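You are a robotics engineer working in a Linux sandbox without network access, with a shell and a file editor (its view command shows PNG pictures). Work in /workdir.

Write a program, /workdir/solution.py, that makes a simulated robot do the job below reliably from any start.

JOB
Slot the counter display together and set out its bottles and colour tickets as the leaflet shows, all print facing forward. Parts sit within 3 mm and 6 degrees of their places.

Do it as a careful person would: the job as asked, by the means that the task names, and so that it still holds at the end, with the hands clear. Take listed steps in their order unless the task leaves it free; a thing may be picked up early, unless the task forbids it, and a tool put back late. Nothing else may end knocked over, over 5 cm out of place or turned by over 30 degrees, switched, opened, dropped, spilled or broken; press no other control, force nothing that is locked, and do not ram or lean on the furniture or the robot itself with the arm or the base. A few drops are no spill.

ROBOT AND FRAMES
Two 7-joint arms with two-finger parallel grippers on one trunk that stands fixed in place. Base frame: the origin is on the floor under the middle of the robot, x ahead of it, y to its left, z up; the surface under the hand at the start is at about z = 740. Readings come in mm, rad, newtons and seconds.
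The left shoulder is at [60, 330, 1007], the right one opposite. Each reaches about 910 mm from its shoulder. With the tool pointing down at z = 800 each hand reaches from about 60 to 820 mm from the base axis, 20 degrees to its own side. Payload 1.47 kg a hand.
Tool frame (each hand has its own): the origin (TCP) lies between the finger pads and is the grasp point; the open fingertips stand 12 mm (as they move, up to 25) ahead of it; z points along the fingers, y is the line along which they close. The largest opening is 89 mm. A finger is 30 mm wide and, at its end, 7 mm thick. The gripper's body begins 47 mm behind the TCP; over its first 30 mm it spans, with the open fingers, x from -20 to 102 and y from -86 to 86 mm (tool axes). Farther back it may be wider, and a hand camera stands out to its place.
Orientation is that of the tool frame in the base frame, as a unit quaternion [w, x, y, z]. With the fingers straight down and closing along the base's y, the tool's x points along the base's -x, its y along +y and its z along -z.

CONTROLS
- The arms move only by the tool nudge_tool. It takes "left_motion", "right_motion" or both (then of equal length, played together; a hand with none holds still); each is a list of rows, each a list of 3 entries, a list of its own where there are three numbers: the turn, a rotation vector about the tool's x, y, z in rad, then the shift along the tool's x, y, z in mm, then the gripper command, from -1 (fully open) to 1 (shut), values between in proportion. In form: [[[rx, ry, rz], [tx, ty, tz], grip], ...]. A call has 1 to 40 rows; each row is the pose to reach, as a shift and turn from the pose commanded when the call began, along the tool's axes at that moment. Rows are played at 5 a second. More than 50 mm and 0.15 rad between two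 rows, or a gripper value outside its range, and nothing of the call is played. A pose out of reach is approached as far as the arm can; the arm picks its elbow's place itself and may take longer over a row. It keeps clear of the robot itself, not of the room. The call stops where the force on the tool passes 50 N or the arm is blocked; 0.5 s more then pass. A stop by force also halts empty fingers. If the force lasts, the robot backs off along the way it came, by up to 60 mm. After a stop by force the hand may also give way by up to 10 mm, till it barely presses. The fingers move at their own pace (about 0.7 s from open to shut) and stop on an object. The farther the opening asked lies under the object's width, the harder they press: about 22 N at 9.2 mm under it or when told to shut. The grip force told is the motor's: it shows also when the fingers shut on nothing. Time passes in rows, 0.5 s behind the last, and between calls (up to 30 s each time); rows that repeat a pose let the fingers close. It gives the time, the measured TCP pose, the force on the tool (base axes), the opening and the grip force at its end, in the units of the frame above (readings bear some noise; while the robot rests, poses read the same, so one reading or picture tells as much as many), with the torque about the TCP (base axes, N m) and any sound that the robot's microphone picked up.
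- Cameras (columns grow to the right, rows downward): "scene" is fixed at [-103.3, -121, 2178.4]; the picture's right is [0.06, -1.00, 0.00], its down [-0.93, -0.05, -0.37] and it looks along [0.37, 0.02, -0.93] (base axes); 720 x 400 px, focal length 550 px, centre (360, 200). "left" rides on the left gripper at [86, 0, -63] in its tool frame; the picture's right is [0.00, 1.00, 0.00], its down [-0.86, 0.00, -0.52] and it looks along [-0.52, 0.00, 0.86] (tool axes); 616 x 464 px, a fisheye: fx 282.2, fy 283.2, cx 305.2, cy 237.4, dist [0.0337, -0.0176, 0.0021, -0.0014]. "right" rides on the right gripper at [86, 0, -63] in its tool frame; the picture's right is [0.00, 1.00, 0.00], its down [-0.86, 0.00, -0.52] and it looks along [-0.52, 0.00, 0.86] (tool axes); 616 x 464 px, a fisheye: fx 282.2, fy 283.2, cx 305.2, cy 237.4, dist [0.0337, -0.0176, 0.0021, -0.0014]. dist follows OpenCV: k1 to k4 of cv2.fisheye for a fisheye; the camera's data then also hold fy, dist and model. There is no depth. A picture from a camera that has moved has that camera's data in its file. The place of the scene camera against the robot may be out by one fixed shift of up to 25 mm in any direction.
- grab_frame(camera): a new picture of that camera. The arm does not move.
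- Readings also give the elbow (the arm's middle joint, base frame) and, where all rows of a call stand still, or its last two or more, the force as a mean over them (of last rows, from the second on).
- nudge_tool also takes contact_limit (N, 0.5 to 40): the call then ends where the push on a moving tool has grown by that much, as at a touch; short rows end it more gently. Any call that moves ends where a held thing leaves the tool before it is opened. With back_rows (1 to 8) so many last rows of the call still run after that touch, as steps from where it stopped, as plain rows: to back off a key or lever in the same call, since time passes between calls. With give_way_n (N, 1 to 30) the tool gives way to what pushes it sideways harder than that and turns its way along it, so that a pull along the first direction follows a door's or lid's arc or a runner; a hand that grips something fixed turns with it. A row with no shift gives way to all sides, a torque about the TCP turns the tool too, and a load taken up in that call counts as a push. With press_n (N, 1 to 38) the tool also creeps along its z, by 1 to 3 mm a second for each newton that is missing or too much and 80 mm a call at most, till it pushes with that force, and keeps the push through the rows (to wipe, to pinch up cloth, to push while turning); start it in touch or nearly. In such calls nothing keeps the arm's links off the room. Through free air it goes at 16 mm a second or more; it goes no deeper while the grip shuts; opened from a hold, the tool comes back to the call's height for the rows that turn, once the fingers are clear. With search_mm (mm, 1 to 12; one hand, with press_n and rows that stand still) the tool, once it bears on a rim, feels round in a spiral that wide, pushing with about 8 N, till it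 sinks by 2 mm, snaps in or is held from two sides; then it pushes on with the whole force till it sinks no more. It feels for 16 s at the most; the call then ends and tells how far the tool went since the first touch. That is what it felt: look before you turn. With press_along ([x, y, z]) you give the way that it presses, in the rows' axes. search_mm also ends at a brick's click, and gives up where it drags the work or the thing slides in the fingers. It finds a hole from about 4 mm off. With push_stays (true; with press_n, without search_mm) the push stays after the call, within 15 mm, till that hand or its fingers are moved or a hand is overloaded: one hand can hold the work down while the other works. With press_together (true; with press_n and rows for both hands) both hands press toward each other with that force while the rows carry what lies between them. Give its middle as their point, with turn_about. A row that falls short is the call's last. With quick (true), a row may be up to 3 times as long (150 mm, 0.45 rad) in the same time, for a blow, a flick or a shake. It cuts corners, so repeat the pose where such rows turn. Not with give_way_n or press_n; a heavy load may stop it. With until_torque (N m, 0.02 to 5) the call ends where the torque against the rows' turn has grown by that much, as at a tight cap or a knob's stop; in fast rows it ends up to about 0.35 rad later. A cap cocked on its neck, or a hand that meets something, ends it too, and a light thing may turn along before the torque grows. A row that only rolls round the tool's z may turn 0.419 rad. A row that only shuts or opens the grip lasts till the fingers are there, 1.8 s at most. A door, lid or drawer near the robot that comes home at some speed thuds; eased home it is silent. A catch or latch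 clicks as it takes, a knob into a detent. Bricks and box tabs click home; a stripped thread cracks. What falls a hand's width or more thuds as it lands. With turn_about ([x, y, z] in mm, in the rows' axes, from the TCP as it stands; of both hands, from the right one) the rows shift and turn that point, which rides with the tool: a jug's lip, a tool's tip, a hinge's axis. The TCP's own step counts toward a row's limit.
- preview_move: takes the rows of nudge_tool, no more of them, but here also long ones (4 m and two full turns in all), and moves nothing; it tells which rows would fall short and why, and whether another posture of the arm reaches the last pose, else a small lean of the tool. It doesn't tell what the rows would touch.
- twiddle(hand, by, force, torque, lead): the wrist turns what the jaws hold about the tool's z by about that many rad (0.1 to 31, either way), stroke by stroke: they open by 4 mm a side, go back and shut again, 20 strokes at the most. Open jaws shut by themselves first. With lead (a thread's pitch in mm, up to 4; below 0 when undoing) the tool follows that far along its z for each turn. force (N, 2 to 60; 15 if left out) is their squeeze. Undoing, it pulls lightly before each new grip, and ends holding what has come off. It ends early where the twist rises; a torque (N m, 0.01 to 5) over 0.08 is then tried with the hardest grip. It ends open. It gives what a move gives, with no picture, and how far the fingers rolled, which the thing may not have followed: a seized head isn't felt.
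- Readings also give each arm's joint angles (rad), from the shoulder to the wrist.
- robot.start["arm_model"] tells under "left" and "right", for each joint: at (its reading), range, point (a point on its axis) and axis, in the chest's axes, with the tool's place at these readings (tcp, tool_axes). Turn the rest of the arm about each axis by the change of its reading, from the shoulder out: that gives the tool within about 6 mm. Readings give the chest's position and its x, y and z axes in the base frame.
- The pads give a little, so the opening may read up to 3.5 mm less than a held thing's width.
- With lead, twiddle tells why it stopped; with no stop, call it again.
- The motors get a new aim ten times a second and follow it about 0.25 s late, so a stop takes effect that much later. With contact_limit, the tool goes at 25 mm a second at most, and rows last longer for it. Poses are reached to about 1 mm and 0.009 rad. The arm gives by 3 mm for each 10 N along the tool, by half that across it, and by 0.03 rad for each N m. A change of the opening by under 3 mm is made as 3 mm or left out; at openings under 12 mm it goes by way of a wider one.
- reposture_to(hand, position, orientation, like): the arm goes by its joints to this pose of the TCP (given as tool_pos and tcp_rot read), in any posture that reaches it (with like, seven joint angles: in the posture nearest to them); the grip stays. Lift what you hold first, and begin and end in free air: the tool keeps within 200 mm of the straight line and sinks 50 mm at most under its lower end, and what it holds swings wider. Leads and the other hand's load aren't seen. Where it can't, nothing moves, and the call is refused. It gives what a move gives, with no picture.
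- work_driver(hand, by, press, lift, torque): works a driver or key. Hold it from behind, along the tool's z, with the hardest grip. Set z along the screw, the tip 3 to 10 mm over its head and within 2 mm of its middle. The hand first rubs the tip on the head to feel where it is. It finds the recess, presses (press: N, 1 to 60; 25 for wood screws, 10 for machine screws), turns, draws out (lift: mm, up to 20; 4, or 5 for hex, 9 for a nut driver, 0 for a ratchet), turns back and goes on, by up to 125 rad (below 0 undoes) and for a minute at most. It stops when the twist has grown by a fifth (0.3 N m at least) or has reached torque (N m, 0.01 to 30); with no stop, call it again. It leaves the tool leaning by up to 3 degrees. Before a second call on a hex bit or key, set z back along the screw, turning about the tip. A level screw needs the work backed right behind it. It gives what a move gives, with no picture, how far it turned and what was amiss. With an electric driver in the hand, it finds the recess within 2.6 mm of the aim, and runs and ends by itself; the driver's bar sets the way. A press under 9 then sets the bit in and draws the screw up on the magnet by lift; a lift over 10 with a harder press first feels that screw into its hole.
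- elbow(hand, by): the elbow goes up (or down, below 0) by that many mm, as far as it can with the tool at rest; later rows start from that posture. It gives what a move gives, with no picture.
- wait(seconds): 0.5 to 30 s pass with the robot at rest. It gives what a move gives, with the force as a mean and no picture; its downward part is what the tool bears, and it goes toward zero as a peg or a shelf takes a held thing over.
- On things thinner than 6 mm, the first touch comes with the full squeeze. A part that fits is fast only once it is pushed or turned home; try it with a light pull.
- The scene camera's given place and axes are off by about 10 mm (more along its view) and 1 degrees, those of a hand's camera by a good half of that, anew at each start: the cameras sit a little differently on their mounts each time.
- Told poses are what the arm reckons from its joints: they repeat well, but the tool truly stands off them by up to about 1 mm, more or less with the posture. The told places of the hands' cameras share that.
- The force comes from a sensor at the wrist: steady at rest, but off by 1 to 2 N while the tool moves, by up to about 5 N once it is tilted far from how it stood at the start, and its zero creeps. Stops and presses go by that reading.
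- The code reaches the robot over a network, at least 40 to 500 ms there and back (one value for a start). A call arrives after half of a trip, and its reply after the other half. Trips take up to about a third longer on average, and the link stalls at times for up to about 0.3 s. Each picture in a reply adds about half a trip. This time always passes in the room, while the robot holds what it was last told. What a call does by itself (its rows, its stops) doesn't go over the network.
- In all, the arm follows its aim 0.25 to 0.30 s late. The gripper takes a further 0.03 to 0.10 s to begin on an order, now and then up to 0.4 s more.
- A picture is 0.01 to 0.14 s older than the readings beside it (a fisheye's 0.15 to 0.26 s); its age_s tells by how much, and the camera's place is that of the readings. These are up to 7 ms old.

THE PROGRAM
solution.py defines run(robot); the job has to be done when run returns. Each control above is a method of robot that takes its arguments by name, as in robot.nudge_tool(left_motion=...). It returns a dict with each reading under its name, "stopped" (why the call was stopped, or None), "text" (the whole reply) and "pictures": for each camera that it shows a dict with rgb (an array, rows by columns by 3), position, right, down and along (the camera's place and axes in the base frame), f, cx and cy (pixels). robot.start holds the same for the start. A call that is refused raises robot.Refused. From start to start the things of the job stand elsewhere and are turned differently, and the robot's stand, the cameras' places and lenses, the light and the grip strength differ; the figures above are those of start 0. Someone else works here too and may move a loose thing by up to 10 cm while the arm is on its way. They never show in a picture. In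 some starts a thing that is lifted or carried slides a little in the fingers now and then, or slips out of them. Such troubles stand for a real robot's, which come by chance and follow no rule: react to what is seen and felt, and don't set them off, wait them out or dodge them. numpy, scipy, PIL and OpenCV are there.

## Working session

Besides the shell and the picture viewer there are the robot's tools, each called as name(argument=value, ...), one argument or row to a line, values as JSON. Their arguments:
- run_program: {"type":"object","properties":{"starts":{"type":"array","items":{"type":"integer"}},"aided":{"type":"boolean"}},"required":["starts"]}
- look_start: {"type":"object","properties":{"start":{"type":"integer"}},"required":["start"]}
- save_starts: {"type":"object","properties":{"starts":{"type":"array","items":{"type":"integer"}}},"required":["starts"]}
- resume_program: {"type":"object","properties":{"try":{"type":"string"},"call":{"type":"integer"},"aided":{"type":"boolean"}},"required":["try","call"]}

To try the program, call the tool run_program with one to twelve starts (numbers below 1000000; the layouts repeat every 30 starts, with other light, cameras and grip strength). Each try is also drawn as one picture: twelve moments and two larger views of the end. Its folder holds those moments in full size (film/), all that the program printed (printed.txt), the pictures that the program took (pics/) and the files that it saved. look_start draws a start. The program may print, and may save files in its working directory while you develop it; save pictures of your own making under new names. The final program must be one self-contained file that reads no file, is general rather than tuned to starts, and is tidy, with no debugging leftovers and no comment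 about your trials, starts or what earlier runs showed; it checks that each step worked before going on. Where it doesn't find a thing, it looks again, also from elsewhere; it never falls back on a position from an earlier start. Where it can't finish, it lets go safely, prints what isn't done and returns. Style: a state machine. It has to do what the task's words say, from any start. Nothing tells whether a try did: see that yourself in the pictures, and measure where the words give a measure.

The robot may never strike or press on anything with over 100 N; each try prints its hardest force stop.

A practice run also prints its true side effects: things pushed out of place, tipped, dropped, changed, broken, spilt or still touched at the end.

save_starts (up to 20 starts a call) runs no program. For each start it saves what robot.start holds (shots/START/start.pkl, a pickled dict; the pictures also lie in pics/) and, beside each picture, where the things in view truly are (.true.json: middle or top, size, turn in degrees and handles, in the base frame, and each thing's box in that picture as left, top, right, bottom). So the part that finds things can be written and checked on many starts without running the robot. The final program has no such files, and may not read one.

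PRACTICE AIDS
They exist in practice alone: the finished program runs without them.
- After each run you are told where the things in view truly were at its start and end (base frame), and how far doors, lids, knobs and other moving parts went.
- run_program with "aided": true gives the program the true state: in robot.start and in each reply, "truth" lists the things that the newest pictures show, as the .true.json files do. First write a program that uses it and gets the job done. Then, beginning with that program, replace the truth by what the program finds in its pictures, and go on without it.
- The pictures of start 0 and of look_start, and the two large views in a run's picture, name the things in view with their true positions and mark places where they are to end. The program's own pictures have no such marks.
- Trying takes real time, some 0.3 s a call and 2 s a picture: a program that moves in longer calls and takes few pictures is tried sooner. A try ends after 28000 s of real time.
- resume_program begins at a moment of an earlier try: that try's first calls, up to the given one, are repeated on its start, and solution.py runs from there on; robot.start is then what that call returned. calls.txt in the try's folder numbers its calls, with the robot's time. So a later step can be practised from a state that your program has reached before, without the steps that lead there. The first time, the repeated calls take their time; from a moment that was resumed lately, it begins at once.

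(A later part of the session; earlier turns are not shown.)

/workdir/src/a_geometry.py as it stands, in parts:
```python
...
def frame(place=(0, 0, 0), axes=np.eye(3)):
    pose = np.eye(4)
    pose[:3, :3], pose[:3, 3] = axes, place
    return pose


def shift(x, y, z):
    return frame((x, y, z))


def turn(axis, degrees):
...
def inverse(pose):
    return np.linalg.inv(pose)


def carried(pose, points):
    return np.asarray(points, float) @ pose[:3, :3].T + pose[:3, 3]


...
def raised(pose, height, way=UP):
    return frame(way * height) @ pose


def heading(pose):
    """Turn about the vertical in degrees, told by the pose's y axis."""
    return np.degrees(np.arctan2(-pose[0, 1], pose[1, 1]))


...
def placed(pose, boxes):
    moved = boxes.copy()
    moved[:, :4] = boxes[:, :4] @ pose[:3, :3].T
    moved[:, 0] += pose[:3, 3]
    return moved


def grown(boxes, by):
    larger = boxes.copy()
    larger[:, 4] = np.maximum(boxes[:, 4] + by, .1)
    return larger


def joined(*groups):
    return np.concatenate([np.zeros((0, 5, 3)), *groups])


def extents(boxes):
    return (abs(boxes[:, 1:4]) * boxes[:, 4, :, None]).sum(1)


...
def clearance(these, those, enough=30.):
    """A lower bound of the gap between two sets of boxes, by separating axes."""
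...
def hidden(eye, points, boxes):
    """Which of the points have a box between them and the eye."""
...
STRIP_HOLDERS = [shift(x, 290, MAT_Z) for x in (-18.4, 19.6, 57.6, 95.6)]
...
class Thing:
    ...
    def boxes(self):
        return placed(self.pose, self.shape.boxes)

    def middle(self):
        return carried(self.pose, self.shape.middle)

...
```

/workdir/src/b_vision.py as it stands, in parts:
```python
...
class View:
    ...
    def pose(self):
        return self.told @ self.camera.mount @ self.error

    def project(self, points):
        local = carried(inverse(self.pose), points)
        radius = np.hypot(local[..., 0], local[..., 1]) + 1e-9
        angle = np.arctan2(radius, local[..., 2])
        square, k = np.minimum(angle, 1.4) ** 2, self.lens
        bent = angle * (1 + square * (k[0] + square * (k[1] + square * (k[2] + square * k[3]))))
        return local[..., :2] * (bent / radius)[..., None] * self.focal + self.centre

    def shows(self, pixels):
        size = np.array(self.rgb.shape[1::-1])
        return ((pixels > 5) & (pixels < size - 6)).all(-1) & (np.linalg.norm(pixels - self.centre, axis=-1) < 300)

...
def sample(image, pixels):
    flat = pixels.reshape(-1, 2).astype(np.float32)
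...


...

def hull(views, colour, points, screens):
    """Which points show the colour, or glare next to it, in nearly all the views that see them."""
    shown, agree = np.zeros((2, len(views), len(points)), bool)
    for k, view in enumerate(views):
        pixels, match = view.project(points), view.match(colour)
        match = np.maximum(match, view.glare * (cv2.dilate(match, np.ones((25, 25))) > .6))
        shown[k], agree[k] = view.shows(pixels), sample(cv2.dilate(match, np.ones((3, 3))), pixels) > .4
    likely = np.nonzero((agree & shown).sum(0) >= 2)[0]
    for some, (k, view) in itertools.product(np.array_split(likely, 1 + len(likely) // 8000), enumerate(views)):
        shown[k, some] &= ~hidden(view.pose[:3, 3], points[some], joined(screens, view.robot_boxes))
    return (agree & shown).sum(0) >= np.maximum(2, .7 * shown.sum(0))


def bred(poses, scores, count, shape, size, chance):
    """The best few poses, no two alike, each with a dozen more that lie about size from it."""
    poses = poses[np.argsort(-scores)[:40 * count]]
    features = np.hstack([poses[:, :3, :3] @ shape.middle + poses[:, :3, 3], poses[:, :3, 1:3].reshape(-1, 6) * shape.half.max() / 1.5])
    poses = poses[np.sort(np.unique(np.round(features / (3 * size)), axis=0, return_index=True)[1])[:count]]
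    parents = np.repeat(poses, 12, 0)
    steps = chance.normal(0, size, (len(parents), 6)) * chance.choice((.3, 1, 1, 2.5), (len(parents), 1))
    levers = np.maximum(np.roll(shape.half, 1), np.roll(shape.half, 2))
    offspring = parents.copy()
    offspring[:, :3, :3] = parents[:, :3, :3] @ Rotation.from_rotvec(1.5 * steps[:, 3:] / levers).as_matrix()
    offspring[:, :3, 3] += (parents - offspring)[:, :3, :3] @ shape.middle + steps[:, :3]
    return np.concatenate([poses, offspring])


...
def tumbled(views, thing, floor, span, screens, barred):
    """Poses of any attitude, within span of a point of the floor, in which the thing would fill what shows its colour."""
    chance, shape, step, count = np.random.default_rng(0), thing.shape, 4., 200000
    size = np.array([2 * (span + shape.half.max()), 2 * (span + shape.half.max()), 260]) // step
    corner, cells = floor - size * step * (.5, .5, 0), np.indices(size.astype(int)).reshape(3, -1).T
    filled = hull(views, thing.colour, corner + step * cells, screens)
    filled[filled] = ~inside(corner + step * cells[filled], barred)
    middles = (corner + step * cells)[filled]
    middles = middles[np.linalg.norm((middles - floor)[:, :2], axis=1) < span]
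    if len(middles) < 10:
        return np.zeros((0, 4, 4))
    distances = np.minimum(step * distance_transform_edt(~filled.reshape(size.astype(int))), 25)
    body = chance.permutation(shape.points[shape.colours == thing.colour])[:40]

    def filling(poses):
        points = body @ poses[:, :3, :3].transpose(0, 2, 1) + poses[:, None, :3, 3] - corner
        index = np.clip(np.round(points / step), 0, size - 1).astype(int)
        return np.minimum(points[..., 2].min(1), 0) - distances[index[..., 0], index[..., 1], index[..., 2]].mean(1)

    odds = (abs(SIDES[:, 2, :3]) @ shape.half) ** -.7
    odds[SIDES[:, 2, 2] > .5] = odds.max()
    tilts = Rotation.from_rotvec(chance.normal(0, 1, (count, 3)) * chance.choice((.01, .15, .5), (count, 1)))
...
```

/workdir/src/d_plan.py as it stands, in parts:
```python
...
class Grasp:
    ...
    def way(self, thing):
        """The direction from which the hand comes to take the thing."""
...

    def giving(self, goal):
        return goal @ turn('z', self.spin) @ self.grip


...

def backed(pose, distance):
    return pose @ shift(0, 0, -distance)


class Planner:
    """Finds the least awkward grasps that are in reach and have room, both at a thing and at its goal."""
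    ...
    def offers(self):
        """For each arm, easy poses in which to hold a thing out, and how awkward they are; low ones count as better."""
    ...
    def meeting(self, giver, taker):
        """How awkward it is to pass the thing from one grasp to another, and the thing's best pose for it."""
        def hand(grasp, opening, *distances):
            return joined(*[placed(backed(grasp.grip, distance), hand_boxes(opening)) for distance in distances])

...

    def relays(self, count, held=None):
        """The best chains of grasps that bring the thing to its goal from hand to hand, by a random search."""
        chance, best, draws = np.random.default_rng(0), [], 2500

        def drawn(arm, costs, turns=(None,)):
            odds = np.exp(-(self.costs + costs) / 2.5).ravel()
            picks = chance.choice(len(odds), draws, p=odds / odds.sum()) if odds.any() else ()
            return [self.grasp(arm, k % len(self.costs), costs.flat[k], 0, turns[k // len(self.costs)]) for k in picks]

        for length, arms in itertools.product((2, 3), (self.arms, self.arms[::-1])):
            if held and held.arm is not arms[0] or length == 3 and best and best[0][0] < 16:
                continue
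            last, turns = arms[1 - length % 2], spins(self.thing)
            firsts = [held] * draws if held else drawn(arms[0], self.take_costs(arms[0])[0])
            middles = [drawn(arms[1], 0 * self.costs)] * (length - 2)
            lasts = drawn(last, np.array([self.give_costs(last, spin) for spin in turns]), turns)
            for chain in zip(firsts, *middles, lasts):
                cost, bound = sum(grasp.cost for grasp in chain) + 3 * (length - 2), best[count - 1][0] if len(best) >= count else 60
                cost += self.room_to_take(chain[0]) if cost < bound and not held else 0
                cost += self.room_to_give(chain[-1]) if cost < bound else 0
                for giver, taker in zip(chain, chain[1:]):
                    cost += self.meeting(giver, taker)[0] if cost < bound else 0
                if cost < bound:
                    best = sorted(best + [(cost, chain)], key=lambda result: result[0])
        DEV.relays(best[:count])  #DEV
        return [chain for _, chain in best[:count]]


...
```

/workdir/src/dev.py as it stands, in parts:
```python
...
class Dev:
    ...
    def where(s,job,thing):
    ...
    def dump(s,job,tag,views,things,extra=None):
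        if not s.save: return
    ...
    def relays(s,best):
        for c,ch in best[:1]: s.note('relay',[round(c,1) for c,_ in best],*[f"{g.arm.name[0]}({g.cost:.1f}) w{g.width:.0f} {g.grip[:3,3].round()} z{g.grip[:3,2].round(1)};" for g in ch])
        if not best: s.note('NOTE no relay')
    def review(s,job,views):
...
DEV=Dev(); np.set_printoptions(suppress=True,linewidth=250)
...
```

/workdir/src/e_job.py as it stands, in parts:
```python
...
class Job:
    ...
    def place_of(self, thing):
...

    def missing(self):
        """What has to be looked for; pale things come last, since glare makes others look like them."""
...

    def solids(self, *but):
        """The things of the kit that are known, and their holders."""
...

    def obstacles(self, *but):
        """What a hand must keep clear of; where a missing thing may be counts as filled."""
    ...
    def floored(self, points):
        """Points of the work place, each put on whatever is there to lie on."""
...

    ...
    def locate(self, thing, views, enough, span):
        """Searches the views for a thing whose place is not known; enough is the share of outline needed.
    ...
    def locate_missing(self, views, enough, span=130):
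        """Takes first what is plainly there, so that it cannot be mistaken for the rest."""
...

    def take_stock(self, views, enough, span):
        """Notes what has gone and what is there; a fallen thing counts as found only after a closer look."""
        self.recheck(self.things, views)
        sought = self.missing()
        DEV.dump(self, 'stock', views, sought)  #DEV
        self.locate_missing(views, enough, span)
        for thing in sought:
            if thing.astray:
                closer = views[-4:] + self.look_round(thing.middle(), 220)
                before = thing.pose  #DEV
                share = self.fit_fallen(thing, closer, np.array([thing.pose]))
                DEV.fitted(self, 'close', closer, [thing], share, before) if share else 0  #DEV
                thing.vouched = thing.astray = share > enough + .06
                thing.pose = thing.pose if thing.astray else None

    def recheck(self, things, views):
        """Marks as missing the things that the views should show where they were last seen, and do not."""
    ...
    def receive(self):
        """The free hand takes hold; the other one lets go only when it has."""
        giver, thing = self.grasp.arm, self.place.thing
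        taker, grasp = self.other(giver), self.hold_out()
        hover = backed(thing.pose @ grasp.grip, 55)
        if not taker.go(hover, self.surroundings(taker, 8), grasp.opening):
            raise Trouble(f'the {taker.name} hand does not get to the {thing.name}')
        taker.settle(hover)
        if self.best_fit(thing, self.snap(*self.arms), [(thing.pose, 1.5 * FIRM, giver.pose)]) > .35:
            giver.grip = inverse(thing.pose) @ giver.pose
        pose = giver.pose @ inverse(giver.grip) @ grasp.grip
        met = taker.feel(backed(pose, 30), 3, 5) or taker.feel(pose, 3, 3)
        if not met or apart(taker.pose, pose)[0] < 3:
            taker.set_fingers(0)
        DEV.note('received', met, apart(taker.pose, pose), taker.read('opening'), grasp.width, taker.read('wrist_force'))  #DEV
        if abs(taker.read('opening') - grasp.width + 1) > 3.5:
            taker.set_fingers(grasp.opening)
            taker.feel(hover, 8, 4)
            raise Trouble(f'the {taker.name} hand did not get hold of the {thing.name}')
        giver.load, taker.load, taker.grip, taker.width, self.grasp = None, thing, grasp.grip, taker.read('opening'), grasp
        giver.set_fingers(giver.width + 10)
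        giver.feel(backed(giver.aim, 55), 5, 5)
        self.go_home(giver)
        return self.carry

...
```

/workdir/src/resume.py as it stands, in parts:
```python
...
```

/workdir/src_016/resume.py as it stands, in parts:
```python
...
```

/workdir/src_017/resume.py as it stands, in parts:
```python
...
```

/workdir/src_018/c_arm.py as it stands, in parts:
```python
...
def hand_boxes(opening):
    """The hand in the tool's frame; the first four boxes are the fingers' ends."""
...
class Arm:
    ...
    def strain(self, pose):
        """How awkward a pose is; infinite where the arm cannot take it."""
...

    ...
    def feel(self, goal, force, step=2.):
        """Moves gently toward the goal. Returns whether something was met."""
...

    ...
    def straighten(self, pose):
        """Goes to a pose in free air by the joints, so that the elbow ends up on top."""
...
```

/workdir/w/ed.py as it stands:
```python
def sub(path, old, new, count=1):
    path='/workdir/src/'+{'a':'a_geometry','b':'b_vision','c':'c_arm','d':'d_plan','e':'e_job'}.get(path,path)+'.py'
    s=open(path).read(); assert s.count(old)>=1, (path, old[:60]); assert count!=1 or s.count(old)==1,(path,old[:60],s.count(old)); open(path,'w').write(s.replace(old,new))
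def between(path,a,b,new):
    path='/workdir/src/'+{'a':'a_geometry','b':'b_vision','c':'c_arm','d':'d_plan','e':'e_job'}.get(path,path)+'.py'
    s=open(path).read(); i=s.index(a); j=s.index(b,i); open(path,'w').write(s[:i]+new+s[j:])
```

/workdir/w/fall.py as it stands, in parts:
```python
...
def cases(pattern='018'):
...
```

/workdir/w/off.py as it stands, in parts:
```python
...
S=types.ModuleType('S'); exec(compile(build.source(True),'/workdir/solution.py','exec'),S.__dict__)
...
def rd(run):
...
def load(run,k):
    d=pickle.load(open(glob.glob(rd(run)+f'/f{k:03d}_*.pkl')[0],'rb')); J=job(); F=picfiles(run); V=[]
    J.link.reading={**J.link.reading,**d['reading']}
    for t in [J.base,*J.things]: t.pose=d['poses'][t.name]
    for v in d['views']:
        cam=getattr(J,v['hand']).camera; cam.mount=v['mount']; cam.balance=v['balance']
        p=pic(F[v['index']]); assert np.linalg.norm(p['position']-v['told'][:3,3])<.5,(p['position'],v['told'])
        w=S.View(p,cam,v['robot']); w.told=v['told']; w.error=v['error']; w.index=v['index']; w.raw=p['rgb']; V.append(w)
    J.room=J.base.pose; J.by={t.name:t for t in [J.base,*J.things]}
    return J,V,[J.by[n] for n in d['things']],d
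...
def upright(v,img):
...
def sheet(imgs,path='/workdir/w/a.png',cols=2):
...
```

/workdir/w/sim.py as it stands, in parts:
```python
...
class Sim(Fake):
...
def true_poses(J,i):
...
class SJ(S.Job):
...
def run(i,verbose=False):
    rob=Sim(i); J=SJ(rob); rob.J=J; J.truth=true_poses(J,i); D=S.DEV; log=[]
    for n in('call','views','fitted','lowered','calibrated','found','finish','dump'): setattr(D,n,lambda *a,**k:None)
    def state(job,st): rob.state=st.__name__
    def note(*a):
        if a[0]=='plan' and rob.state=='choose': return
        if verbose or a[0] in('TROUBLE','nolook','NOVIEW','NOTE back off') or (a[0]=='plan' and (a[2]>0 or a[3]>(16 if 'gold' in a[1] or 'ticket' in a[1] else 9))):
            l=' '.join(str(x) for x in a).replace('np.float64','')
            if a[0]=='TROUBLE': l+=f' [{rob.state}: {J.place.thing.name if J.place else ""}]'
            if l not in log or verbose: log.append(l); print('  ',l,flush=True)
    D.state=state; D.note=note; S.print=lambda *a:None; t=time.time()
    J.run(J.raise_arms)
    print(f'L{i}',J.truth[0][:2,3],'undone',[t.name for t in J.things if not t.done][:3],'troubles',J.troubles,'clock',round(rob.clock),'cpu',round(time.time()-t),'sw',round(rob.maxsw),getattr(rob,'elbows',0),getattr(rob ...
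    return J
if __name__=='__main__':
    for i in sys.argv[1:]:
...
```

```bash
cd /workdir/w; cat > v2.py <<'E'
from fall import *
C=cases(); out={}
for i in [int(a) for a in sys.argv[1:]]:
    run,k=C[i]; J,V,T,d=load(run,k); t=T[0]; t0=time.time(); print(i,run,k,len(V),end=' ')
    t.pose=None; t.last_pose=frame(d['extra']['last'])@J.room@inverse(frame(J.room[:3,3]))@frame(-t.shape.middle); S.DEV.truth=d['extra']['truth']
    notes=[]; S.DEV.note=lambda *a:notes.append(' '.join(str(x) for x in a))
    J.recheck([o for o in J.things if o is not t],V)
    J.locate(t,V,.55,130)
    print(*[n for n in notes if not n.startswith('print')],[n for n in notes if n.startswith('print')][:1],'mine',t.pose is not None and round(np.degrees(np.arccos(t.pose[2,2]))),round(time.time()-t0),'s',flush=True)
    pickle.dump((t.pose,t.astray),open(f'/tmp/v2_{i}.pkl','wb'))
E
export OMP_NUM_THREADS=1 OPENBLAS_NUM_THREADS=1; N=$(python -c "from fall import *; print(len(cases()))"); echo $N; (python v2.py $(seq 0 2 $((N-1))) > /tmp/a.txt 2>&1 & python v2.py $(seq 1 2 $((N-1))) > /tmp/b.txt 2>&1; wait); cat /tmp/a.txt /tmp/b.txt | sort -n | cut -c1-230
```

```text
36
0 018_60 3 5 found left side panel [0.2, -0.75] [  18.1 -128.9    0.6] r[-0.1  0.1 -0.3] err [ 0.   1.  -1.6] tilt 0 [] mine 0 8 s
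1 018_60 5 5 found right side panel [0.82] [  18.8 -216.2  -17.5] r[-0.1  0.  -0.1] err [-0.3  0.7 -1.7] tilt 0 [] mine 0 1 s
2 018_62 3 5 found left side panel [-0.78] [-11.    7.5   1.7] r[-88.8  13.3 -12.8] err [-0.3 -0.1 -1.6] tilt 90 [] mine 90 6 s
3 018_62 5 5 found right side panel [-0.84] [-10.7   7.7   2.5] r[-90.2  12.9 -13.1] err [-0.2  0.1 -2.5] tilt 90 [] mine 91 7 s
4 018_64 3 5 found left side panel [-0.71] [  7.2 -74.2  -0.8] r[ 0.1  0.1 -0.2] err [ 1.1 -0.1 -0.3] tilt 0 [] mine 0 10 s
5 018_64 5 5 NOTE gone tall blue bottle 84 379 NOTE gone tall white bottle 41 421 NOTE gone tall black bottle 31 253 found right side panel [-0.69] [  20.1 -213.3   -3.6] r[95.3  0.5  0.7] err [ 2.   0.2 -0.4] tilt 95 [] mine 95 9
6 018_66 3 5 found left side panel [0.19, -0.81] [  18.2 -168.8  -11.5] r[21.3  0.  -0.2] err [-0.4  0.6 -0.7] tilt 22 [] mine 21 9 s
7 018_66 5 5 found right side panel [0.22, 0.66, -0.7] [  18.3 -169.1  -11.8] r[20.6  0.2 -0.2] err [-0.1  0.1 -0.7] tilt 21 [] mine 21 11 s
8 018_67 7 5 found right side panel [-0.73] [  18.8 -196.8   -7.4] r[-81.1  -0.3   0.8] err [ 0.6 -1.  -0.8] tilt 82 [] mine 81 7 s
9 018_69 11 5 found middle rail [-0.83] [-8.8  0.   9.7] r[-4.1 -0.8  0.9] err [0.4 1.  0.4] tilt 4 [] mine 4 10 s
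10 018_69 13 5 found rear rail [-0.86] [-9.   0.1  9.4] r[-4.2 -0.1  0.9] err [0.4 0.1 0.1] tilt 4 [] mine 4 8 s
11 018_69 15 5 NOTE gone cream tier 46 761 found header sign [-0.83] [-22.  289.   -3.6] r[ -0.  -90.3   0.2] err [0.  0.5 0.4] tilt 90 ['print header sign [0, None]'] mine 90 9 s
12 018_69 19 5 found front sign [0.86] [ 57.4 290.4 -17.8] r[ 0.  -0.4 -0.1] err [0.3 0.3 0.7] tilt 0 [] mine 0 1 s
13 018_70 3 5 found left side panel [-0.8] [14.1 -9.   2.4] r[-89.5   0.5   0.1] err [-0.   0.4 -0.9] tilt 90 [] mine 90 7 s
14 018_70 5 5 found right side panel [-0.77] [  21.  -203.5   -8.1] r[-81.3   0.3   0.2] err [ 0.6  0.1 -1.1] tilt 82 [] mine 81 7 s
15 018_71 11 5 found middle rail [0.32, -0.83] [-16.9  57.   23.7] r[11.2 -0.6  0.3] err [0.6 0.4 0.4] tilt 11 [] mine 11 9 s
16 018_71 13 5 found rear rail [-0.77] [ 38.3 143.5  49.2] r[-32.3  37.3  -7.9] err [ 0.6  0.3 -0.4] tilt 50 [] mine 49 9 s
17 018_71 15 3 NOTE gone front sign 24 299 found header sign [0.23, 0.2, 0.06] None ['print header sign [0, None]'] mine False 8 s
18 018_71 17 3 NOTE gone left side panel 36 241 found front sign [0.13, 0.06] None ['print front sign [None, 0]'] mine False 7 s
19 018_71 19 5 NOTE gone left side panel 62 584 found cream tier [0.91] [-55.3  88.7   4.7] r[ 0.1 -0.6  4. ] err [ 1.2  0.2 -1.3] tilt 0 [] mine 1 44 s
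20 018_71 21 5 NOTE gone left side panel 38 456 found gold tier [0.86] [-138.6  253.9  -18.4] r[-0.1 -0.1  1. ] err [ 0.9  0.3 -0.5] tilt 0 [] mine 0 10 s
21 018_72 3 5 found left side panel [0.84] [  17.  -170.   -18.3] r[ 4.3 -0.  -0.1] err [ 0.2 -0.9 -0.1] tilt 4 [] mine 4 1 s
22 018_72 5 5 found right side panel [0.78] [  16.8 -170.   -18. ] r[ 4.2  0.1 -0.2] err [ 0.1 -0.9  0.2] tilt 4 [] mine 4 1 s
23 018_73 3 5 found left side panel [0.18, -0.81] [  4.7 -45.    1.9] r[-89.3   8.2  -8. ] err [-0.5  0.5 -0.4] tilt 90 [] mine 90 6 s
24 018_73 5 5 found right side panel [0.84] [  18.8 -215.8  -18.1] r[-0.2  0.  -0.1] err [ 0.  -0.  -0.3] tilt 0 [] mine 0 1 s
25 018_74 39 5 found tall amber bottle [0.84] [  -6.  -275.9  -17.6] r[ 0.  -0.1  0. ] err [-0.8  0.3  0.3] tilt 0 [] mine 0 2 s
26 018_74 50 5 found small amber bottle [0.81] [-109.3 -175.5  -17.5] r[0.2 0.1 0. ] err [-0.8  0.6  0.8] tilt 0 [] mine 0 1 s
27 018_74 52 5 found small blue bottle [0.23, 0.2, 0.16, 0.18, 0.86] [-139.  -123.9   -2.2] r[ 90.5  52.4 -90.7] err [-0.5  0.2  0.3] tilt 90 [] mine 90 3 s
28 018_74 54 5 found small white bottle [0.89] [-163.  -334.2  -18. ] r[-0.  -0.1 -0. ] err [-0.8  0.1  0.6] tilt 0 [] mine 0 12 s
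29 018_74 56 5 found small black bottle [0.18, 0.16, 0.15, 0.14, 0.76, 0.76, 0.76, 0.43, -0.71] [ -61.7 -298.8   -2.1] r[ 55.2  77.  -55.1] err [-0.6  0.1  0.5] tilt 90 [] mine 90 15 s
30 018_74 58 5 found amber ticket [-0.83] [-173.   -44.6   -0.4] r[91.  -0.5 -0.6]  ['print amber ticket [71, 1, 1, 1, None, None, None, None]'] mine 91 7 s
31 018_74 60 5 found blue ticket [-0.89] [-123.    49.    -0.5] r[90.5  0.3  0.3]  ['print blue ticket [47, 2, 0, 4, None, None, None, None]'] mine 90 6 s
32 018_74 62 5 found white ticket [0.24, 0.38, 0.9] [-160.7  -96.2  -17.9] r[ 0.  -0.7  0.1]  [] mine 1 1 s
33 018_74 64 5 found black ticket [-0.75] [-146.4   20.4   -7.4] r[-92.2   3.8   1.3]  ['print black ticket [None, None, None, None, 52, 3, 1, None]'] mine 92 6 s
34 018_75 3 5 found left side panel [-0.76] [-11.4  47.1   2.1] r[-87.4  25.  -25. ] err [ 0.  -0.8 -0. ] tilt 90 [] mine 90 7 s
35 018_75 5 5 found right side panel [0.83] [  18.  -216.3  -18.5] r[ 0.   0.1 -0.1] err [ 0.7 -0.4  0.4] tilt 0 [] mine 0 1 s
```

```bash
cd /workdir/w; cat > z4.py <<'E'
from fall import *
C=cases(); imgs=[]
for i in map(int,sys.argv[1:]):
    J,V,T,d=load(*C[i]); print([ (t['name'],t['centre'],t['tilt']) for t in d['extra']['truth'] if 'sign' in t['name']],d['extra']['last'],J.base.pose[:3,3])
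    imgs+=[upright(v,cv2.resize(v.raw,None,fx=.7,fy=.7,interpolation=cv2.INTER_AREA)) for v in V[:3]]
sheet(imgs,cols=3)
E
python z4.py 17 18 11
```

```text
[('tall header sign', [595.0, 435.0, 825.0], 29), ('low front sign', [592.0, 435.0, 770.0], 6)] [515.70913177 436.09073989 880.55616068] [533.58189869 145.50028343 766.05787898]
[('tall header sign', [603.0, 431.0, 823.0], 35), ('low front sign', [592.0, 435.0, 772.0], 7)] [590.81807288 435.45482098 770.46826614] [533.58189869 145.50028343 766.05787898]
[('tall header sign', [381.0, 234.0, 762.0], 90), ('low front sign', [540.0, 235.0, 770.0], 0)] [463.63730767 236.01672599 880.85731757] [483.46549751 -54.16745893 766.7204641 ]
```

View /workdir/w/a.png

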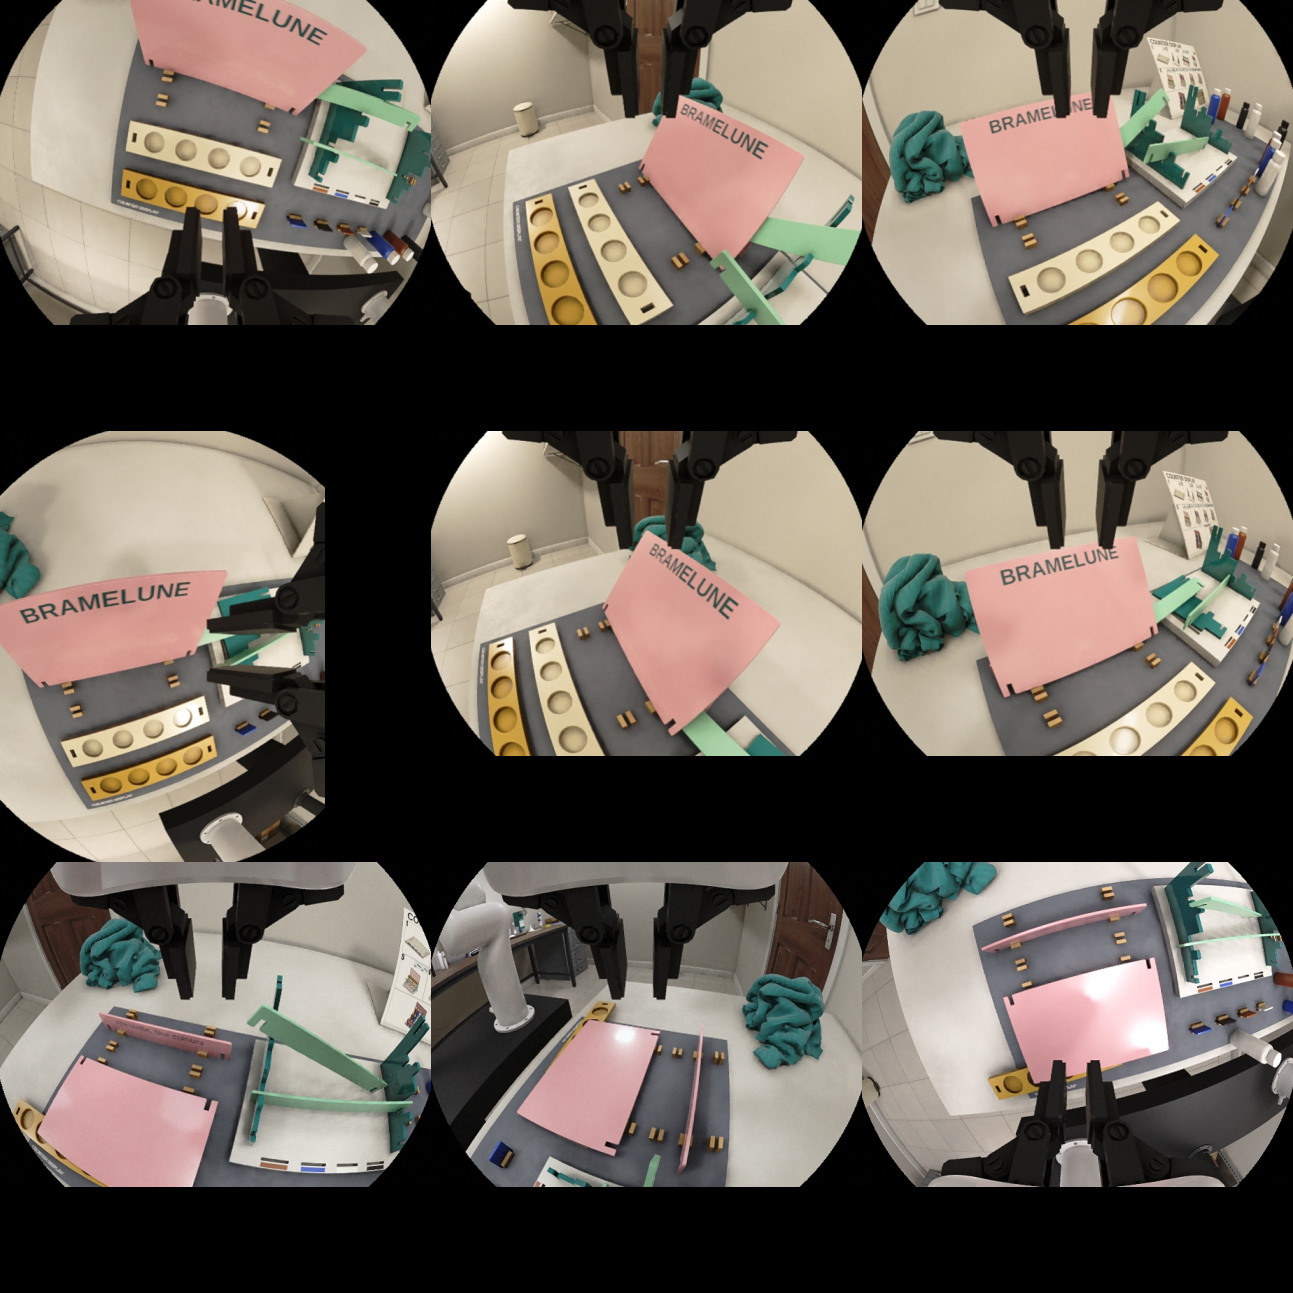

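```bash
cd /workdir/w; python - <<'E'
from ed import *
between('b','def hull(','def bred(','''def hull(views, colour, points, screens):
    """Which points show the colour, or glare next to it, in nearly all the views that see them; and how far from its rim."""
    shown, within = np.zeros((len(views), len(points)), bool), np.zeros((len(views), len(points)), np.float32)
    for k, view in enumerate(views):
        pixels, match = view.project(points), view.match(colour)
        match = np.maximum(match, view.glare * (cv2.dilate(match, np.ones((25, 25))) > .6))
        patch = cv2.erode(cv2.dilate(match, np.ones((7, 7))), np.ones((5, 5))) > .4
        scale = np.linalg.norm(points - view.pose[:3, 3], axis=1) / view.focal[0]
        shown[k], within[k] = view.shows(pixels), sample(distance_transform_edt(patch).astype(np.float32), pixels) * scale
    likely = np.nonzero((within * shown > .3).sum(0) >= 2)[0]
    for some, (k, view) in itertools.product(np.array_split(likely, 1 + len(likely) // 8000), enumerate(views)):
        shown[k, some] &= ~hidden(view.pose[:3, 3], points[some], joined(screens, view.robot_boxes))
    agree = (within * shown > .3).sum(0)
    return agree >= np.maximum(2, .7 * shown.sum(0)), (np.minimum(within, 40) * shown).sum(0) / np.maximum(agree, 1)


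''')
sub('b',"    filled = hull(views","    filled, within = hull(views")
sub('b',"    distances = np.minimum(step * distance_transform_edt(~filled.reshape(size.astype(int))), 25)\n","""    distances = np.minimum(step * distance_transform_edt(~filled.reshape(size.astype(int))), 25)
    distances += .5 * np.maximum(within * filled - 2 * shape.half.min() - 2, 0).reshape(distances.shape)
""")
between('e',"        self.recheck(self.things, views)\n        sought","        for thing in sought:",'''        sought = self.missing()
        DEV.dump(self, 'stock', views, sought)  #DEV
        self.locate_missing(views, enough, span)
        unfound = self.missing()
        self.recheck([thing for thing in self.things if thing not in sought], views)
        if self.missing() != unfound:
            sought += [thing for thing in self.missing() if thing not in sought]
            self.locate_missing(views, enough, span)
''')
E
sed -i '/J.recheck/d' v2.py
export OMP_NUM_THREADS=1 OPENBLAS_NUM_THREADS=1; N=36; (python v2.py $(seq 0 2 $((N-1))) > /tmp/a.txt 2>&1 & python v2.py $(seq 1 2 $((N-1))) > /tmp/b.txt 2>&1; wait); cat /tmp/a.txt /tmp/b.txt | sort -n | grep -e '-0\.[0-9]*\] \[' -e None| cut -c1-150
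```

```text
0 018_60 3 5 found left side panel [0.2, -0.74] [  18.1 -128.9    0.6] r[-0.2  0.  -0.4] err [ 0.   1.  -1.5] tilt 0 [] mine 0 7 s
2 018_62 3 5 found left side panel [-0.78] [-11.1   7.5   1.5] r[-88.6  13.4 -12.8] err [-0.3 -0.2 -1.6] tilt 90 [] mine 89 6 s
3 018_62 5 5 found right side panel [-0.85] [-10.7   7.7   2.4] r[-90.1  13.  -13. ] err [-0.3  0.1 -2.4] tilt 90 [] mine 91 6 s
4 018_64 3 5 found left side panel [-0.71] [  7.1 -74.2  -0.9] r[ 0.2  0.1 -0.1] err [ 1.  -0.1 -0.4] tilt 0 [] mine 0 6 s
5 018_64 5 5 found right side panel [-0.61] [  7.2 -74.5  -1. ] r[ 0.   0.1 -0.2] err [ 1.1 -0.3 -0.5] tilt 0 [] mine 0 7 s
6 018_66 3 5 found left side panel [0.19, -0.8] [  18.1 -168.7  -11.4] r[21.3  0.  -0.2] err [-0.4  0.6 -0.6] tilt 22 [] mine 21 7 s
7 018_66 5 5 found right side panel [0.22, 0.66, -0.7] [  18.3 -169.1  -11.8] r[20.6  0.2 -0.2] err [-0.2  0.1 -0.6] tilt 21 [] mine 21 7 s
8 018_67 7 5 found right side panel [-0.72] [  18.8 -196.6   -7.3] r[-81.1  -0.3   0.8] err [ 0.6 -0.9 -0.7] tilt 82 [] mine 81 6 s
9 018_69 11 5 found middle rail [-0.83] [-8.8 -0.   9.7] r[   1.2   -6.4 -178.9] err [0.4 1.  0.3] tilt 4 [] mine 4 7 s
10 018_69 13 5 found rear rail [-0.86] [-9.   0.1  9.3] r[   0.1   -6.5 -179. ] err [0.4 0.1 0. ] tilt 4 [] mine 4 8 s
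11 018_69 15 5 found header sign [-0.83] [-22.  289.   -3.7] r[ -0.  -90.3   0.2] err [0.  0.5 0.4] tilt 90 ['print header sign [None, 0]'] mine 90 9 
13 018_70 3 5 found left side panel [-0.81] [14.1 -9.   2.4] r[-89.5   0.5   0.1] err [-0.   0.4 -0.9] tilt 90 [] mine 90 7 s
14 018_70 5 5 found right side panel [-0.78] [  21.1 -203.5   -8.1] r[-81.3   0.3   0.2] err [ 0.6  0.1 -1.1] tilt 82 [] mine 81 6 s
15 018_71 11 5 found middle rail [0.33, -0.82] [-16.9  57.   23.6] r[   0.7   17.5 -178.8] err [0.6 0.4 0.3] tilt 11 [] mine 11 9 s
16 018_71 13 5 found rear rail [-0.78] [ 38.3 143.5  49.2] r[-32.3  37.3  -7.8] err [ 0.6  0.3 -0.4] tilt 50 [] mine 49 9 s
17 018_71 15 3 found header sign [0.23, -0.85] [ 23.9 289.5 -11. ] r[-1.4 28.4 -5. ] err [0.5 0.2 0.1] tilt 29 ['print header sign [None, 23]'] mine 2
18 018_71 17 3 found front sign [0.13, -0.52] None ['print front sign [None, 0]'] mine False 7 s
19 018_71 19 5 found cream tier [0.15, 0.29, 0.32, 0.33, -0.84] [-55.4  88.6   5.4] r[   1.4    0.1 -176. ] err [ 1.1  0.1 -0.6] tilt 0 [] mine 1 66 s
23 018_73 3 5 found left side panel [0.18, -0.81] [  4.6 -45.    1.7] r[-89.2   8.2  -8. ] err [-0.5  0.5 -0.5] tilt 90 [] mine 89 6 s
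29 018_74 56 5 found small black bottle [0.18, 0.16, 0.15, 0.14, 0.76, 0.76, 0.76, 0.43, -0.71] [ -61.7 -298.8   -2.1] r[ 55.2  77.  -55.1] err [-0.6 
30 018_74 58 5 found amber ticket [-0.82] [-173.   -44.6   -0.3] r[91.2 -0.5 -0.7]  ['print amber ticket [None, None, None, None, 72, 1, 1, 1]'] mine 
31 018_74 60 5 found blue ticket [-0.89] [-123.    49.    -0.4] r[90.8  0.2  0.3]  ['print blue ticket [None, None, None, None, 1, 2, 33, 1]'] mine 91
33 018_74 64 5 found black ticket [-0.74] [-146.8   20.5   -2.1] r[-91.4   2.2  -1.5]  ['print black ticket [None, None, None, None, 54, 3, 1, 12]'] m
34 018_75 3 5 found left side panel [-0.77] [-11.4  47.1   2.4] r[-87.6  24.9 -25.1] err [ 0.  -0.8  0. ] tilt 90 [] mine 90 8 s
```

```bash
cd /workdir/w; python - <<'E'
from ed import *
sub('e',"thing.vouched = thing.astray = share > enough + .06","thing.vouched = thing.astray = share > .62")
E
cat > sim2.py <<'E'
"""python sim2.py [v] cNN (dump case) | rNN[:name] (random fall)"""
from sim import *
import fall
def random_fall(J,seed,name):
    rng=np.random.default_rng(seed); t=J.things[rng.integers(18)] if not name else rng.choice([t for t in J.things if name in t.name])
    home=t.middle()
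    for p in J.places[:J.things.index(t)]: p.thing.pose=p.goal(J.base); p.thing.done=True; p.tries=1
    if t is J.sign: J.header.pose=J.room@S.STRIP_HOLDERS[0]
    goal=J.place_of(t).goal(J.base)[:3,3]; t.pose=None
    rests={'panel':[S.turn('x',90),S.turn('x',-90)],'strip':[S.turn('y',90),S.turn('y',-90)],'tier':[S.turn('y',180),S.turn('y',90),S.turn('y',180)],'bottle':[S.turn('y',90)],
           'ticket':[S.turn('y',90),S.turn('y',-90),S.turn('x',90),S.turn('x',-90),S.turn('x',180)]}[t.kind]
    for _ in range(3000):
        s=rng.uniform(); c=home*s+goal*(1-s)+rng.normal(0,45,3); yaw=rng.uniform(0,360) if t.kind in('bottle','ticket') else rng.normal(0,20)
        P=S.frame(c)@S.turn('z',yaw)@rests[rng.integers(len(rests))]@S.frame(-t.shape.middle); b=S.placed(P,t.shape.boxes)
        loc=S.carried(S.inverse(J.room),c); fl=J.floored(loc[None])[0,2]+J.room[2,3]
        P=S.raised(P,fl-((b[:,0,2]-S.extents(b)[:,2]).min() if t.kind!='bottle' else c[2]-t.diameter/2)+.01)
        if loc[0]>-230 and S.clearance(S.placed(P,S.grown(t.shape.boxes,-1.5)),J.obstacles() if 0 else S.joined(J.solids(t),S.placed(J.room,S.joined(S.MAT,S.LEAFLET))))>0: t.pose=P; return t
    return None
def case(arg,verbose):
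    n,_,name=arg[1:].partition(':'); n=int(n); rob=Sim(n%30); J=SJ(rob); rob.J=J; D=S.DEV; log=[]
    if arg[0]=='c':
        run,k=fall.cases()[n]; d=pickle.load(open(glob.glob(rd(run)+f'/f{k:03d}_*.pkl')[0],'rb'))
        for t in [J.base,*J.things]: t.pose=d['poses'][t.name]
        J.room=J.base.pose; t=[t for t in J.things if t.name==d['things'][0]][0]; t.pose,t.astray=pickle.load(open(f'/tmp/v2_{n}.pkl','rb'))
        if not t.astray: return
        for p in J.places[:J.things.index(t)]: p.thing.pose=p.goal(J.base); p.thing.done=True; p.tries=1
        for o in J.things:
            if o.pose is None: o.given_up=True
    else:
        J.room,P=true_poses(J,n%30); J.base.pose=J.room
        for t in J.things: t.pose=P[t.name]
        t=random_fall(J,n,name)
        if t is None: print(arg,'no place'); return
        t.astray=True
    J.truth=(J.room,{}); where=D.where(J,t); J.place_of(t).tries=1; t.vouched=True
    for n_ in('call','views','fitted','lowered','calibrated','found','finish','dump'): setattr(D,n_,lambda *a,**k:None)
    steps=[]
    def state(job,st):
        rob.state=st.__name__; steps.append(rob.state)
        if t.done or t.given_up or len(steps)>70: raise StopIteration
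    def note(*a):
        if verbose or a[0] in('TROUBLE','NOTE back off','NOTE no relay'):
            l=' '.join(str(x) for x in a).replace('np.float64','')
            if l not in log or verbose: log.append(l); print('    ',l,f'[{rob.state}]',flush=True)
    D.state=state; D.note=note; S.print=lambda *a:None; t0=time.time(); rob.state=''
    for arm in J.arms: arm.asked_opening=30; arm.straighten(arm.rest)
    rob.worst={}
    try: J.run(J.choose)
    except StopIteration: pass
    print(arg,'OK ' if t.done else 'FAIL',t.name,J.room[:2,3].round(),where,'takes',steps.count('take'),'handovers',steps.count('receive'),'troubles',J.troubles,'cpu',round(time.time()-t0),{k:v[0] for k,v in rob.worst.items() if v[0]<8},flush=True)
if __name__=='__main__':
    for a in sys.argv[1:]:
        if a!='v': case(a,'v' in sys.argv)
E
cat > two.sh <<'E'
cd /workdir/w; export OMP_NUM_THREADS=1 OPENBLAS_NUM_THREADS=1; P=$1; shift
echo "$@" | tr ' ' '\n' | xargs -P2 -I{} sh -c "timeout 280 python $P {} > '/tmp/two_{}.txt' 2>&1"
for i in "$@"; do cat /tmp/two_$i.txt | cut -c1-220 | tail -${T:-4}; done
E
python sim2.py v c2 2>&1 | cut -c1-250
```

```text
     relay [(2.0), (2.0), (2.0), (2.0), (2.0), (2.2)] r(1.5) w34 [-64. -22.  29.] z[0. 1. 0.]; l(0.1) w6 [20.  0. 73.] z[ 0.2 -0.  -1. ]; [approach]
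     plan left side panel 0 1.5 right [-64. -22.  29.] 163 False 34.0 odd lean 180 0 [approach]
     closed 34.0 34.0 [0, 0, 0] [take]
     relay [(0.5), (0.5), (0.5), (0.5), (0.5), (0.5)] r(0.0) w34 [-64. -22.  29.] z[0. 1. 0.]; l(0.1) w6 [20.  0. 73.] z[ 0.2 -0.  -1. ]; [present]
     relay [(-1.5), (-1.5), (-1.3), (-1.0), (-0.5), (0.1)] r(0.0) w34 [-64. -22.  29.] z[-0.  1. -0.]; l(0.1) w6 [20.  0. 73.] z[ 0.2 -0.  -1. ]; [receive]
     TROUBLE the left hand does not get to the left side panel [receive]
     relay [(-1.5), (-1.5), (-1.3), (-1.3), (-1.0), (-0.5), (0.1)] r(0.0) w34 [-64. -22.  29.] z[-0.  1. -0.]; l(0.1) w6 [20.  0. 73.] z[ 0.2 -0.  -1. ]; [present]
     relay [(-1.5), (-1.5), (-1.3), (-1.3), (-1.0), (-0.5), (0.1)] r(0.0) w34 [-64. -22.  29.] z[-0.  1. -0.]; l(0.1) w6 [20.  0. 73.] z[ 0.2 -0.  -1. ]; [receive]
     TROUBLE the left hand does not get to the left side panel [receive]
     relay [(-1.5), (-1.5), (-1.3), (-1.3), (-1.0), (-0.5), (0.1)] r(0.0) w34 [-64. -22.  29.] z[-0.  1. -0.]; l(0.1) w6 [20.  0. 73.] z[ 0.2 -0.  -1. ]; [present]
     relay [(-1.5), (-1.5), (-1.3), (-1.3), (-1.0), (-0.5), (0.1)] r(0.0) w34 [-64. -22.  29.] z[ 0.  1. -0.]; l(0.1) w6 [20.  0. 73.] z[ 0.2 -0.  -1. ]; [receive]
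     TROUBLE the left hand does not get to the left side panel [receive]
     relay [(-1.5), (-1.5), (-1.3), (-1.3), (-1.0), (-0.5), (0.1)] r(0.0) w34 [-64. -22.  29.] z[ 0.  1. -0.]; l(0.1) w6 [20.  0. 73.] z[ 0.2 -0.  -1. ]; [present]
     relay [(-1.5), (-1.5), (-1.3), (-1.3), (-1.0), (-0.5), (0.1)] r(0.0) w34 [-64. -22.  29.] z[ 0.  1. -0.]; l(0.1) w6 [20.  0. 73.] z[ 0.2 -0.  -1. ]; [receive]
     TROUBLE the left hand does not get to the left side panel [receive]
     relay [(-1.5), (-1.5), (-1.3), (-1.3), (-1.0), (-0.5), (0.1)] r(0.0) w34 [-64. -22.  29.] z[ 0.  1. -0.]; l(0.1) w6 [20.  0. 73.] z[ 0.2 -0.  -1. ]; [present]
     relay [(-1.5), (-1.5), (-1.3), (-1.3), (-1.0), (-0.5), (0.1)] r(0.0) w34 [-64. -22.  29.] z[ 0.  1. -0.]; l(0.1) w6 [20.  0. 73.] z[ 0.2 -0.  -1. ]; [receive]
     TROUBLE the left hand does not get to the left side panel [receive]
     relay [(-1.5), (-1.5), (-1.3), (-1.3), (-1.0), (-0.5), (0.1)] r(0.0) w34 [-64. -22.  29.] z[ 0.  1. -0.]; l(0.1) w6 [20.  0. 73.] z[ 0.2 -0.  -1. ]; [present]
     relay [(-1.5), (-1.5), (-1.3), (-1.3), (-1.0), (-0.5), (0.1)] r(0.0) w34 [-64. -22.  29.] z[ 0.  1. -0.]; l(0.1) w6 [20.  0. 73.] z[ 0.2 -0.  -1. ]; [receive]
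     TROUBLE the left hand does not get to the left side panel [receive]
     relay [(-1.5), (-1.5), (-1.3), (-1.3), (-1.0), (-0.5), (0.1)] r(0.0) w34 [-64. -22.  29.] z[ 0.  1. -0.]; l(0.1) w6 [20.  0. 73.] z[ 0.2 -0.  -1. ]; [present]
     relay [(-1.5), (-1.5), (-1.3), (-1.3), (-1.0), (-0.5), (0.1)] r(0.0) w34 [-64. -22.  29.] z[ 0.  1. -0.]; l(0.1) w6 [20.  0. 73.] z[ 0.2 -0.  -1. ]; [receive]
     TROUBLE the left hand does not get to the left side panel [receive]
     relay [(-1.5), (-1.5), (-1.3), (-1.3), (-1.0), (-0.5), (0.1)] r(0.0) w34 [-64. -22.  29.] z[ 0.  1. -0.]; l(0.1) w6 [20.  0. 73.] z[ 0.2 -0.  -1. ]; [present]
     relay [(-1.5), (-1.5), (-1.3), (-1.3), (-1.0), (-0.5), (0.1)] r(0.0) w34 [-64. -22.  29.] z[ 0.  1. -0.]; l(0.1) w6 [20.  0. 73.] z[ 0.2 -0.  -1. ]; [receive]
     TROUBLE the left hand does not get to the left side panel [receive]
     relay [(-1.5), (-1.5), (-1.3), (-1.3), (-1.0), (-0.5), (0.1)] r(0.0) w34 [-64. -22.  29.] z[ 0.  1. -0.]; l(0.1) w6 [20.  0. 73.] z[ 0.2 -0.  -1. ]; [present]
     relay [(-1.5), (-1.5), (-1.3), (-1.3), (-1.0), (-0.5), (0.1)] r(0.0) w34 [-64. -22.  29.] z[ 0.  1. -0.]; l(0.1) w6 [20.  0. 73.] z[ 0.2 -0.  -1. ]; [receive]
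     TROUBLE the left hand does not get to the left side panel [receive]
     relay [(-1.5), (-1.5), (-1.3), (-1.3), (-1.0), (-0.5), (0.1)] r(0.0) w34 [-64. -22.  29.] z[ 0.  1. -0.]; l(0.1) w6 [20.  0. 73.] z[ 0.2 -0.  -1. ]; [present]
     relay [(-1.5), (-1.5), (-1.3), (-1.3), (-1.0), (-0.5), (0.1)] r(0.0) w34 [-64. -22.  29.] z[ 0.  1. -0.]; l(0.1) w6 [20.  0. 73.] z[ 0.2 -0.  -1. ]; [receive]
     TROUBLE the left hand does not get to the left side panel [receive]
     relay [(-1.5), (-1.5), (-1.3), (-1.3), (-1.0), (-0.5), (0.1)] r(0.0) w34 [-64. -22.  29.] z[ 0.  1. -0.]; l(0.1) w6 [20.  0. 73.] z[ 0.2 -0.  -1. ]; [present]
     relay [(-1.5), (-1.5), (-1.3), (-1.3), (-1.0), (-0.5), (0.1)] r(0.0) w34 [-64. -22.  29.] z[ 0.  1. -0.]; l(0.1) w6 [20.  0. 73.] z[ 0.2 -0.  -1. ]; [receive]
     TROUBLE the left hand does not get to the left side panel [receive]
     relay [(-1.5), (-1.5), (-1.3), (-1.3), (-1.0), (-0.5), (0.1)] r(0.0) w34 [-64. -22.  29.] z[ 0.  1. -0.]; l(0.1) w6 [20.  0. 73.] z[ 0.2 -0.  -1. ]; [present]
     relay [(-1.5), (-1.5), (-1.3), (-1.3), (-1.0), (-0.5), (0.1)] r(0.0) w34 [-64. -22.  29.] z[ 0.  1. -0.]; l(0.1) w6 [20.  0. 73.] z[ 0.2 -0.  -1. ]; [receive]
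     TROUBLE the left hand does not get to the left side panel [receive]
     relay [(-1.5), (-1.5), (-1.3), (-1.3), (-1.0), (-0.5), (0.1)] r(0.0) w34 [-64. -22.  29.] z[ 0.  1. -0.]; l(0.1) w6 [20.  0. 73.] z[ 0.2 -0.  -1. ]; [present]
     relay [(-1.5), (-1.5), (-1.3), (-1.3), (-1.0), (-0.5), (0.1)] r(0.0) w34 [-64. -22.  29.] z[ 0.  1. -0.]; l(0.1) w6 [20.  0. 73.] z[ 0.2 -0.  -1. ]; [receive]
     TROUBLE the left hand does not get to the left side panel [receive]
     relay [(-1.5), (-1.5), (-1.3), (-1.3), (-1.0), (-0.5), (0.1)] r(0.0) w34 [-64. -22.  29.] z[ 0.  1. -0.]; l(0.1) w6 [20.  0. 73.] z[ 0.2 -0.  -1. ]; [present]
     relay [(-1.5), (-1.5), (-1.3), (-1.3), (-1.0), (-0.5), (0.1)] r(0.0) w34 [-64. -22.  29.] z[ 0.  1. -0.]; l(0.1) w6 [20.  0. 73.] z[ 0.2 -0.  -1. ]; [receive]
     TROUBLE the left hand does not get to the left side panel [receive]
c2 FAIL left side panel [682.  -5.] [-11.1   7.5   1.5] r[-88.6  13.4 -12.8]  takes 1 handovers 14 troubles 14 cpu 146 {}
```

```bash
cd /workdir/w; python - <<'E'
from ed import *
sub('d','''    def giving(self, goal):
''','''    def hand(self, opening, *distances):
        """The hand's boxes on the thing, drawn back by each of the distances."""
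        return joined(*[placed(backed(self.grip, distance), hand_boxes(opening)) for distance in distances])

    def stand_off(self, thing, other):
        """How far the hand has to draw back to be well clear of the thing and of the other grasp's hand."""
        both = joined(thing.shape.boxes, other.hand(other.width, 0))
        return next((far for far in range(40, 150, 10) if clearance(self.hand(self.opening, far), both) >= 22), 150)

    def giving(self, goal):
''')
between('d',"        def hand(grasp, opening, *distances):","    def relays(",'''        gap = clearance(giver.hand(giver.width, 0), taker.hand(taker.opening, 0, 25))
        gap = min(gap, clearance(giver.hand(giver.width + 10, 0, 25), taker.hand(taker.width, 0))) if gap > 2 else gap
        if gap > 2:
            poses, costs = self.offers[giver.arm]
            poses = poses @ inverse(giver.grip)
            costs = costs + taker.arm.strain(poses @ taker.grip)
            for k in costs.argsort()[:min(12, np.isfinite(costs).sum())]:
                ways = [(grasp, [backed(poses[k] @ grasp.grip, far) for far in (0, grasp.stand_off(self.thing, other))])
                        for grasp, other in ((giver, taker), (taker, giver))]
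                one, two = ([grasp.arm.boxes(pose, grasp.opening) for pose in way] for grasp, way in ways)
                if (all(grasp.arm.strain(way[1]) < 8 for grasp, way in ways)
                        and clearance(joined(*one, *two, placed(poses[k], self.thing.shape.boxes)), self.obstacles) > 24
                        and min(clearance(one[0][-4:], two[0]), clearance(one[0], two[0][-4:])) > 20):
                    return costs[k] + (max(0, 14 - gap) / 5) ** 2, poses[k]
        return np.inf, None

''')
sub('d','''def backed(pose, distance):
    return pose @ shift(0, 0, -distance)


''','')
sub('a','''def heading(pose):''','''def backed(pose, distance):
    return pose @ shift(0, 0, -distance)


def heading(pose):''')
sub('e',"        hover = backed(thing.pose @ grasp.grip, 55)\n","        hover, retreat = backed(thing.pose @ grasp.grip, grasp.stand_off(thing, self.grasp)), self.grasp.stand_off(thing, grasp)\n")
sub('e',"giver.feel(backed(giver.aim, 55), 5, 5)","giver.feel(backed(giver.aim, retreat), 5, 5)")
E
T=3 bash two.sh sim2.py c0 c2 c4 c6 c8 c9 c11 c13 c14 c15 c16 c17 c19 c23 c30 c31 c33 c34
```

```text
Still running in the background as job /tmp/bash_jobs.1000/6c79ff86669f (pid 7745).
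```

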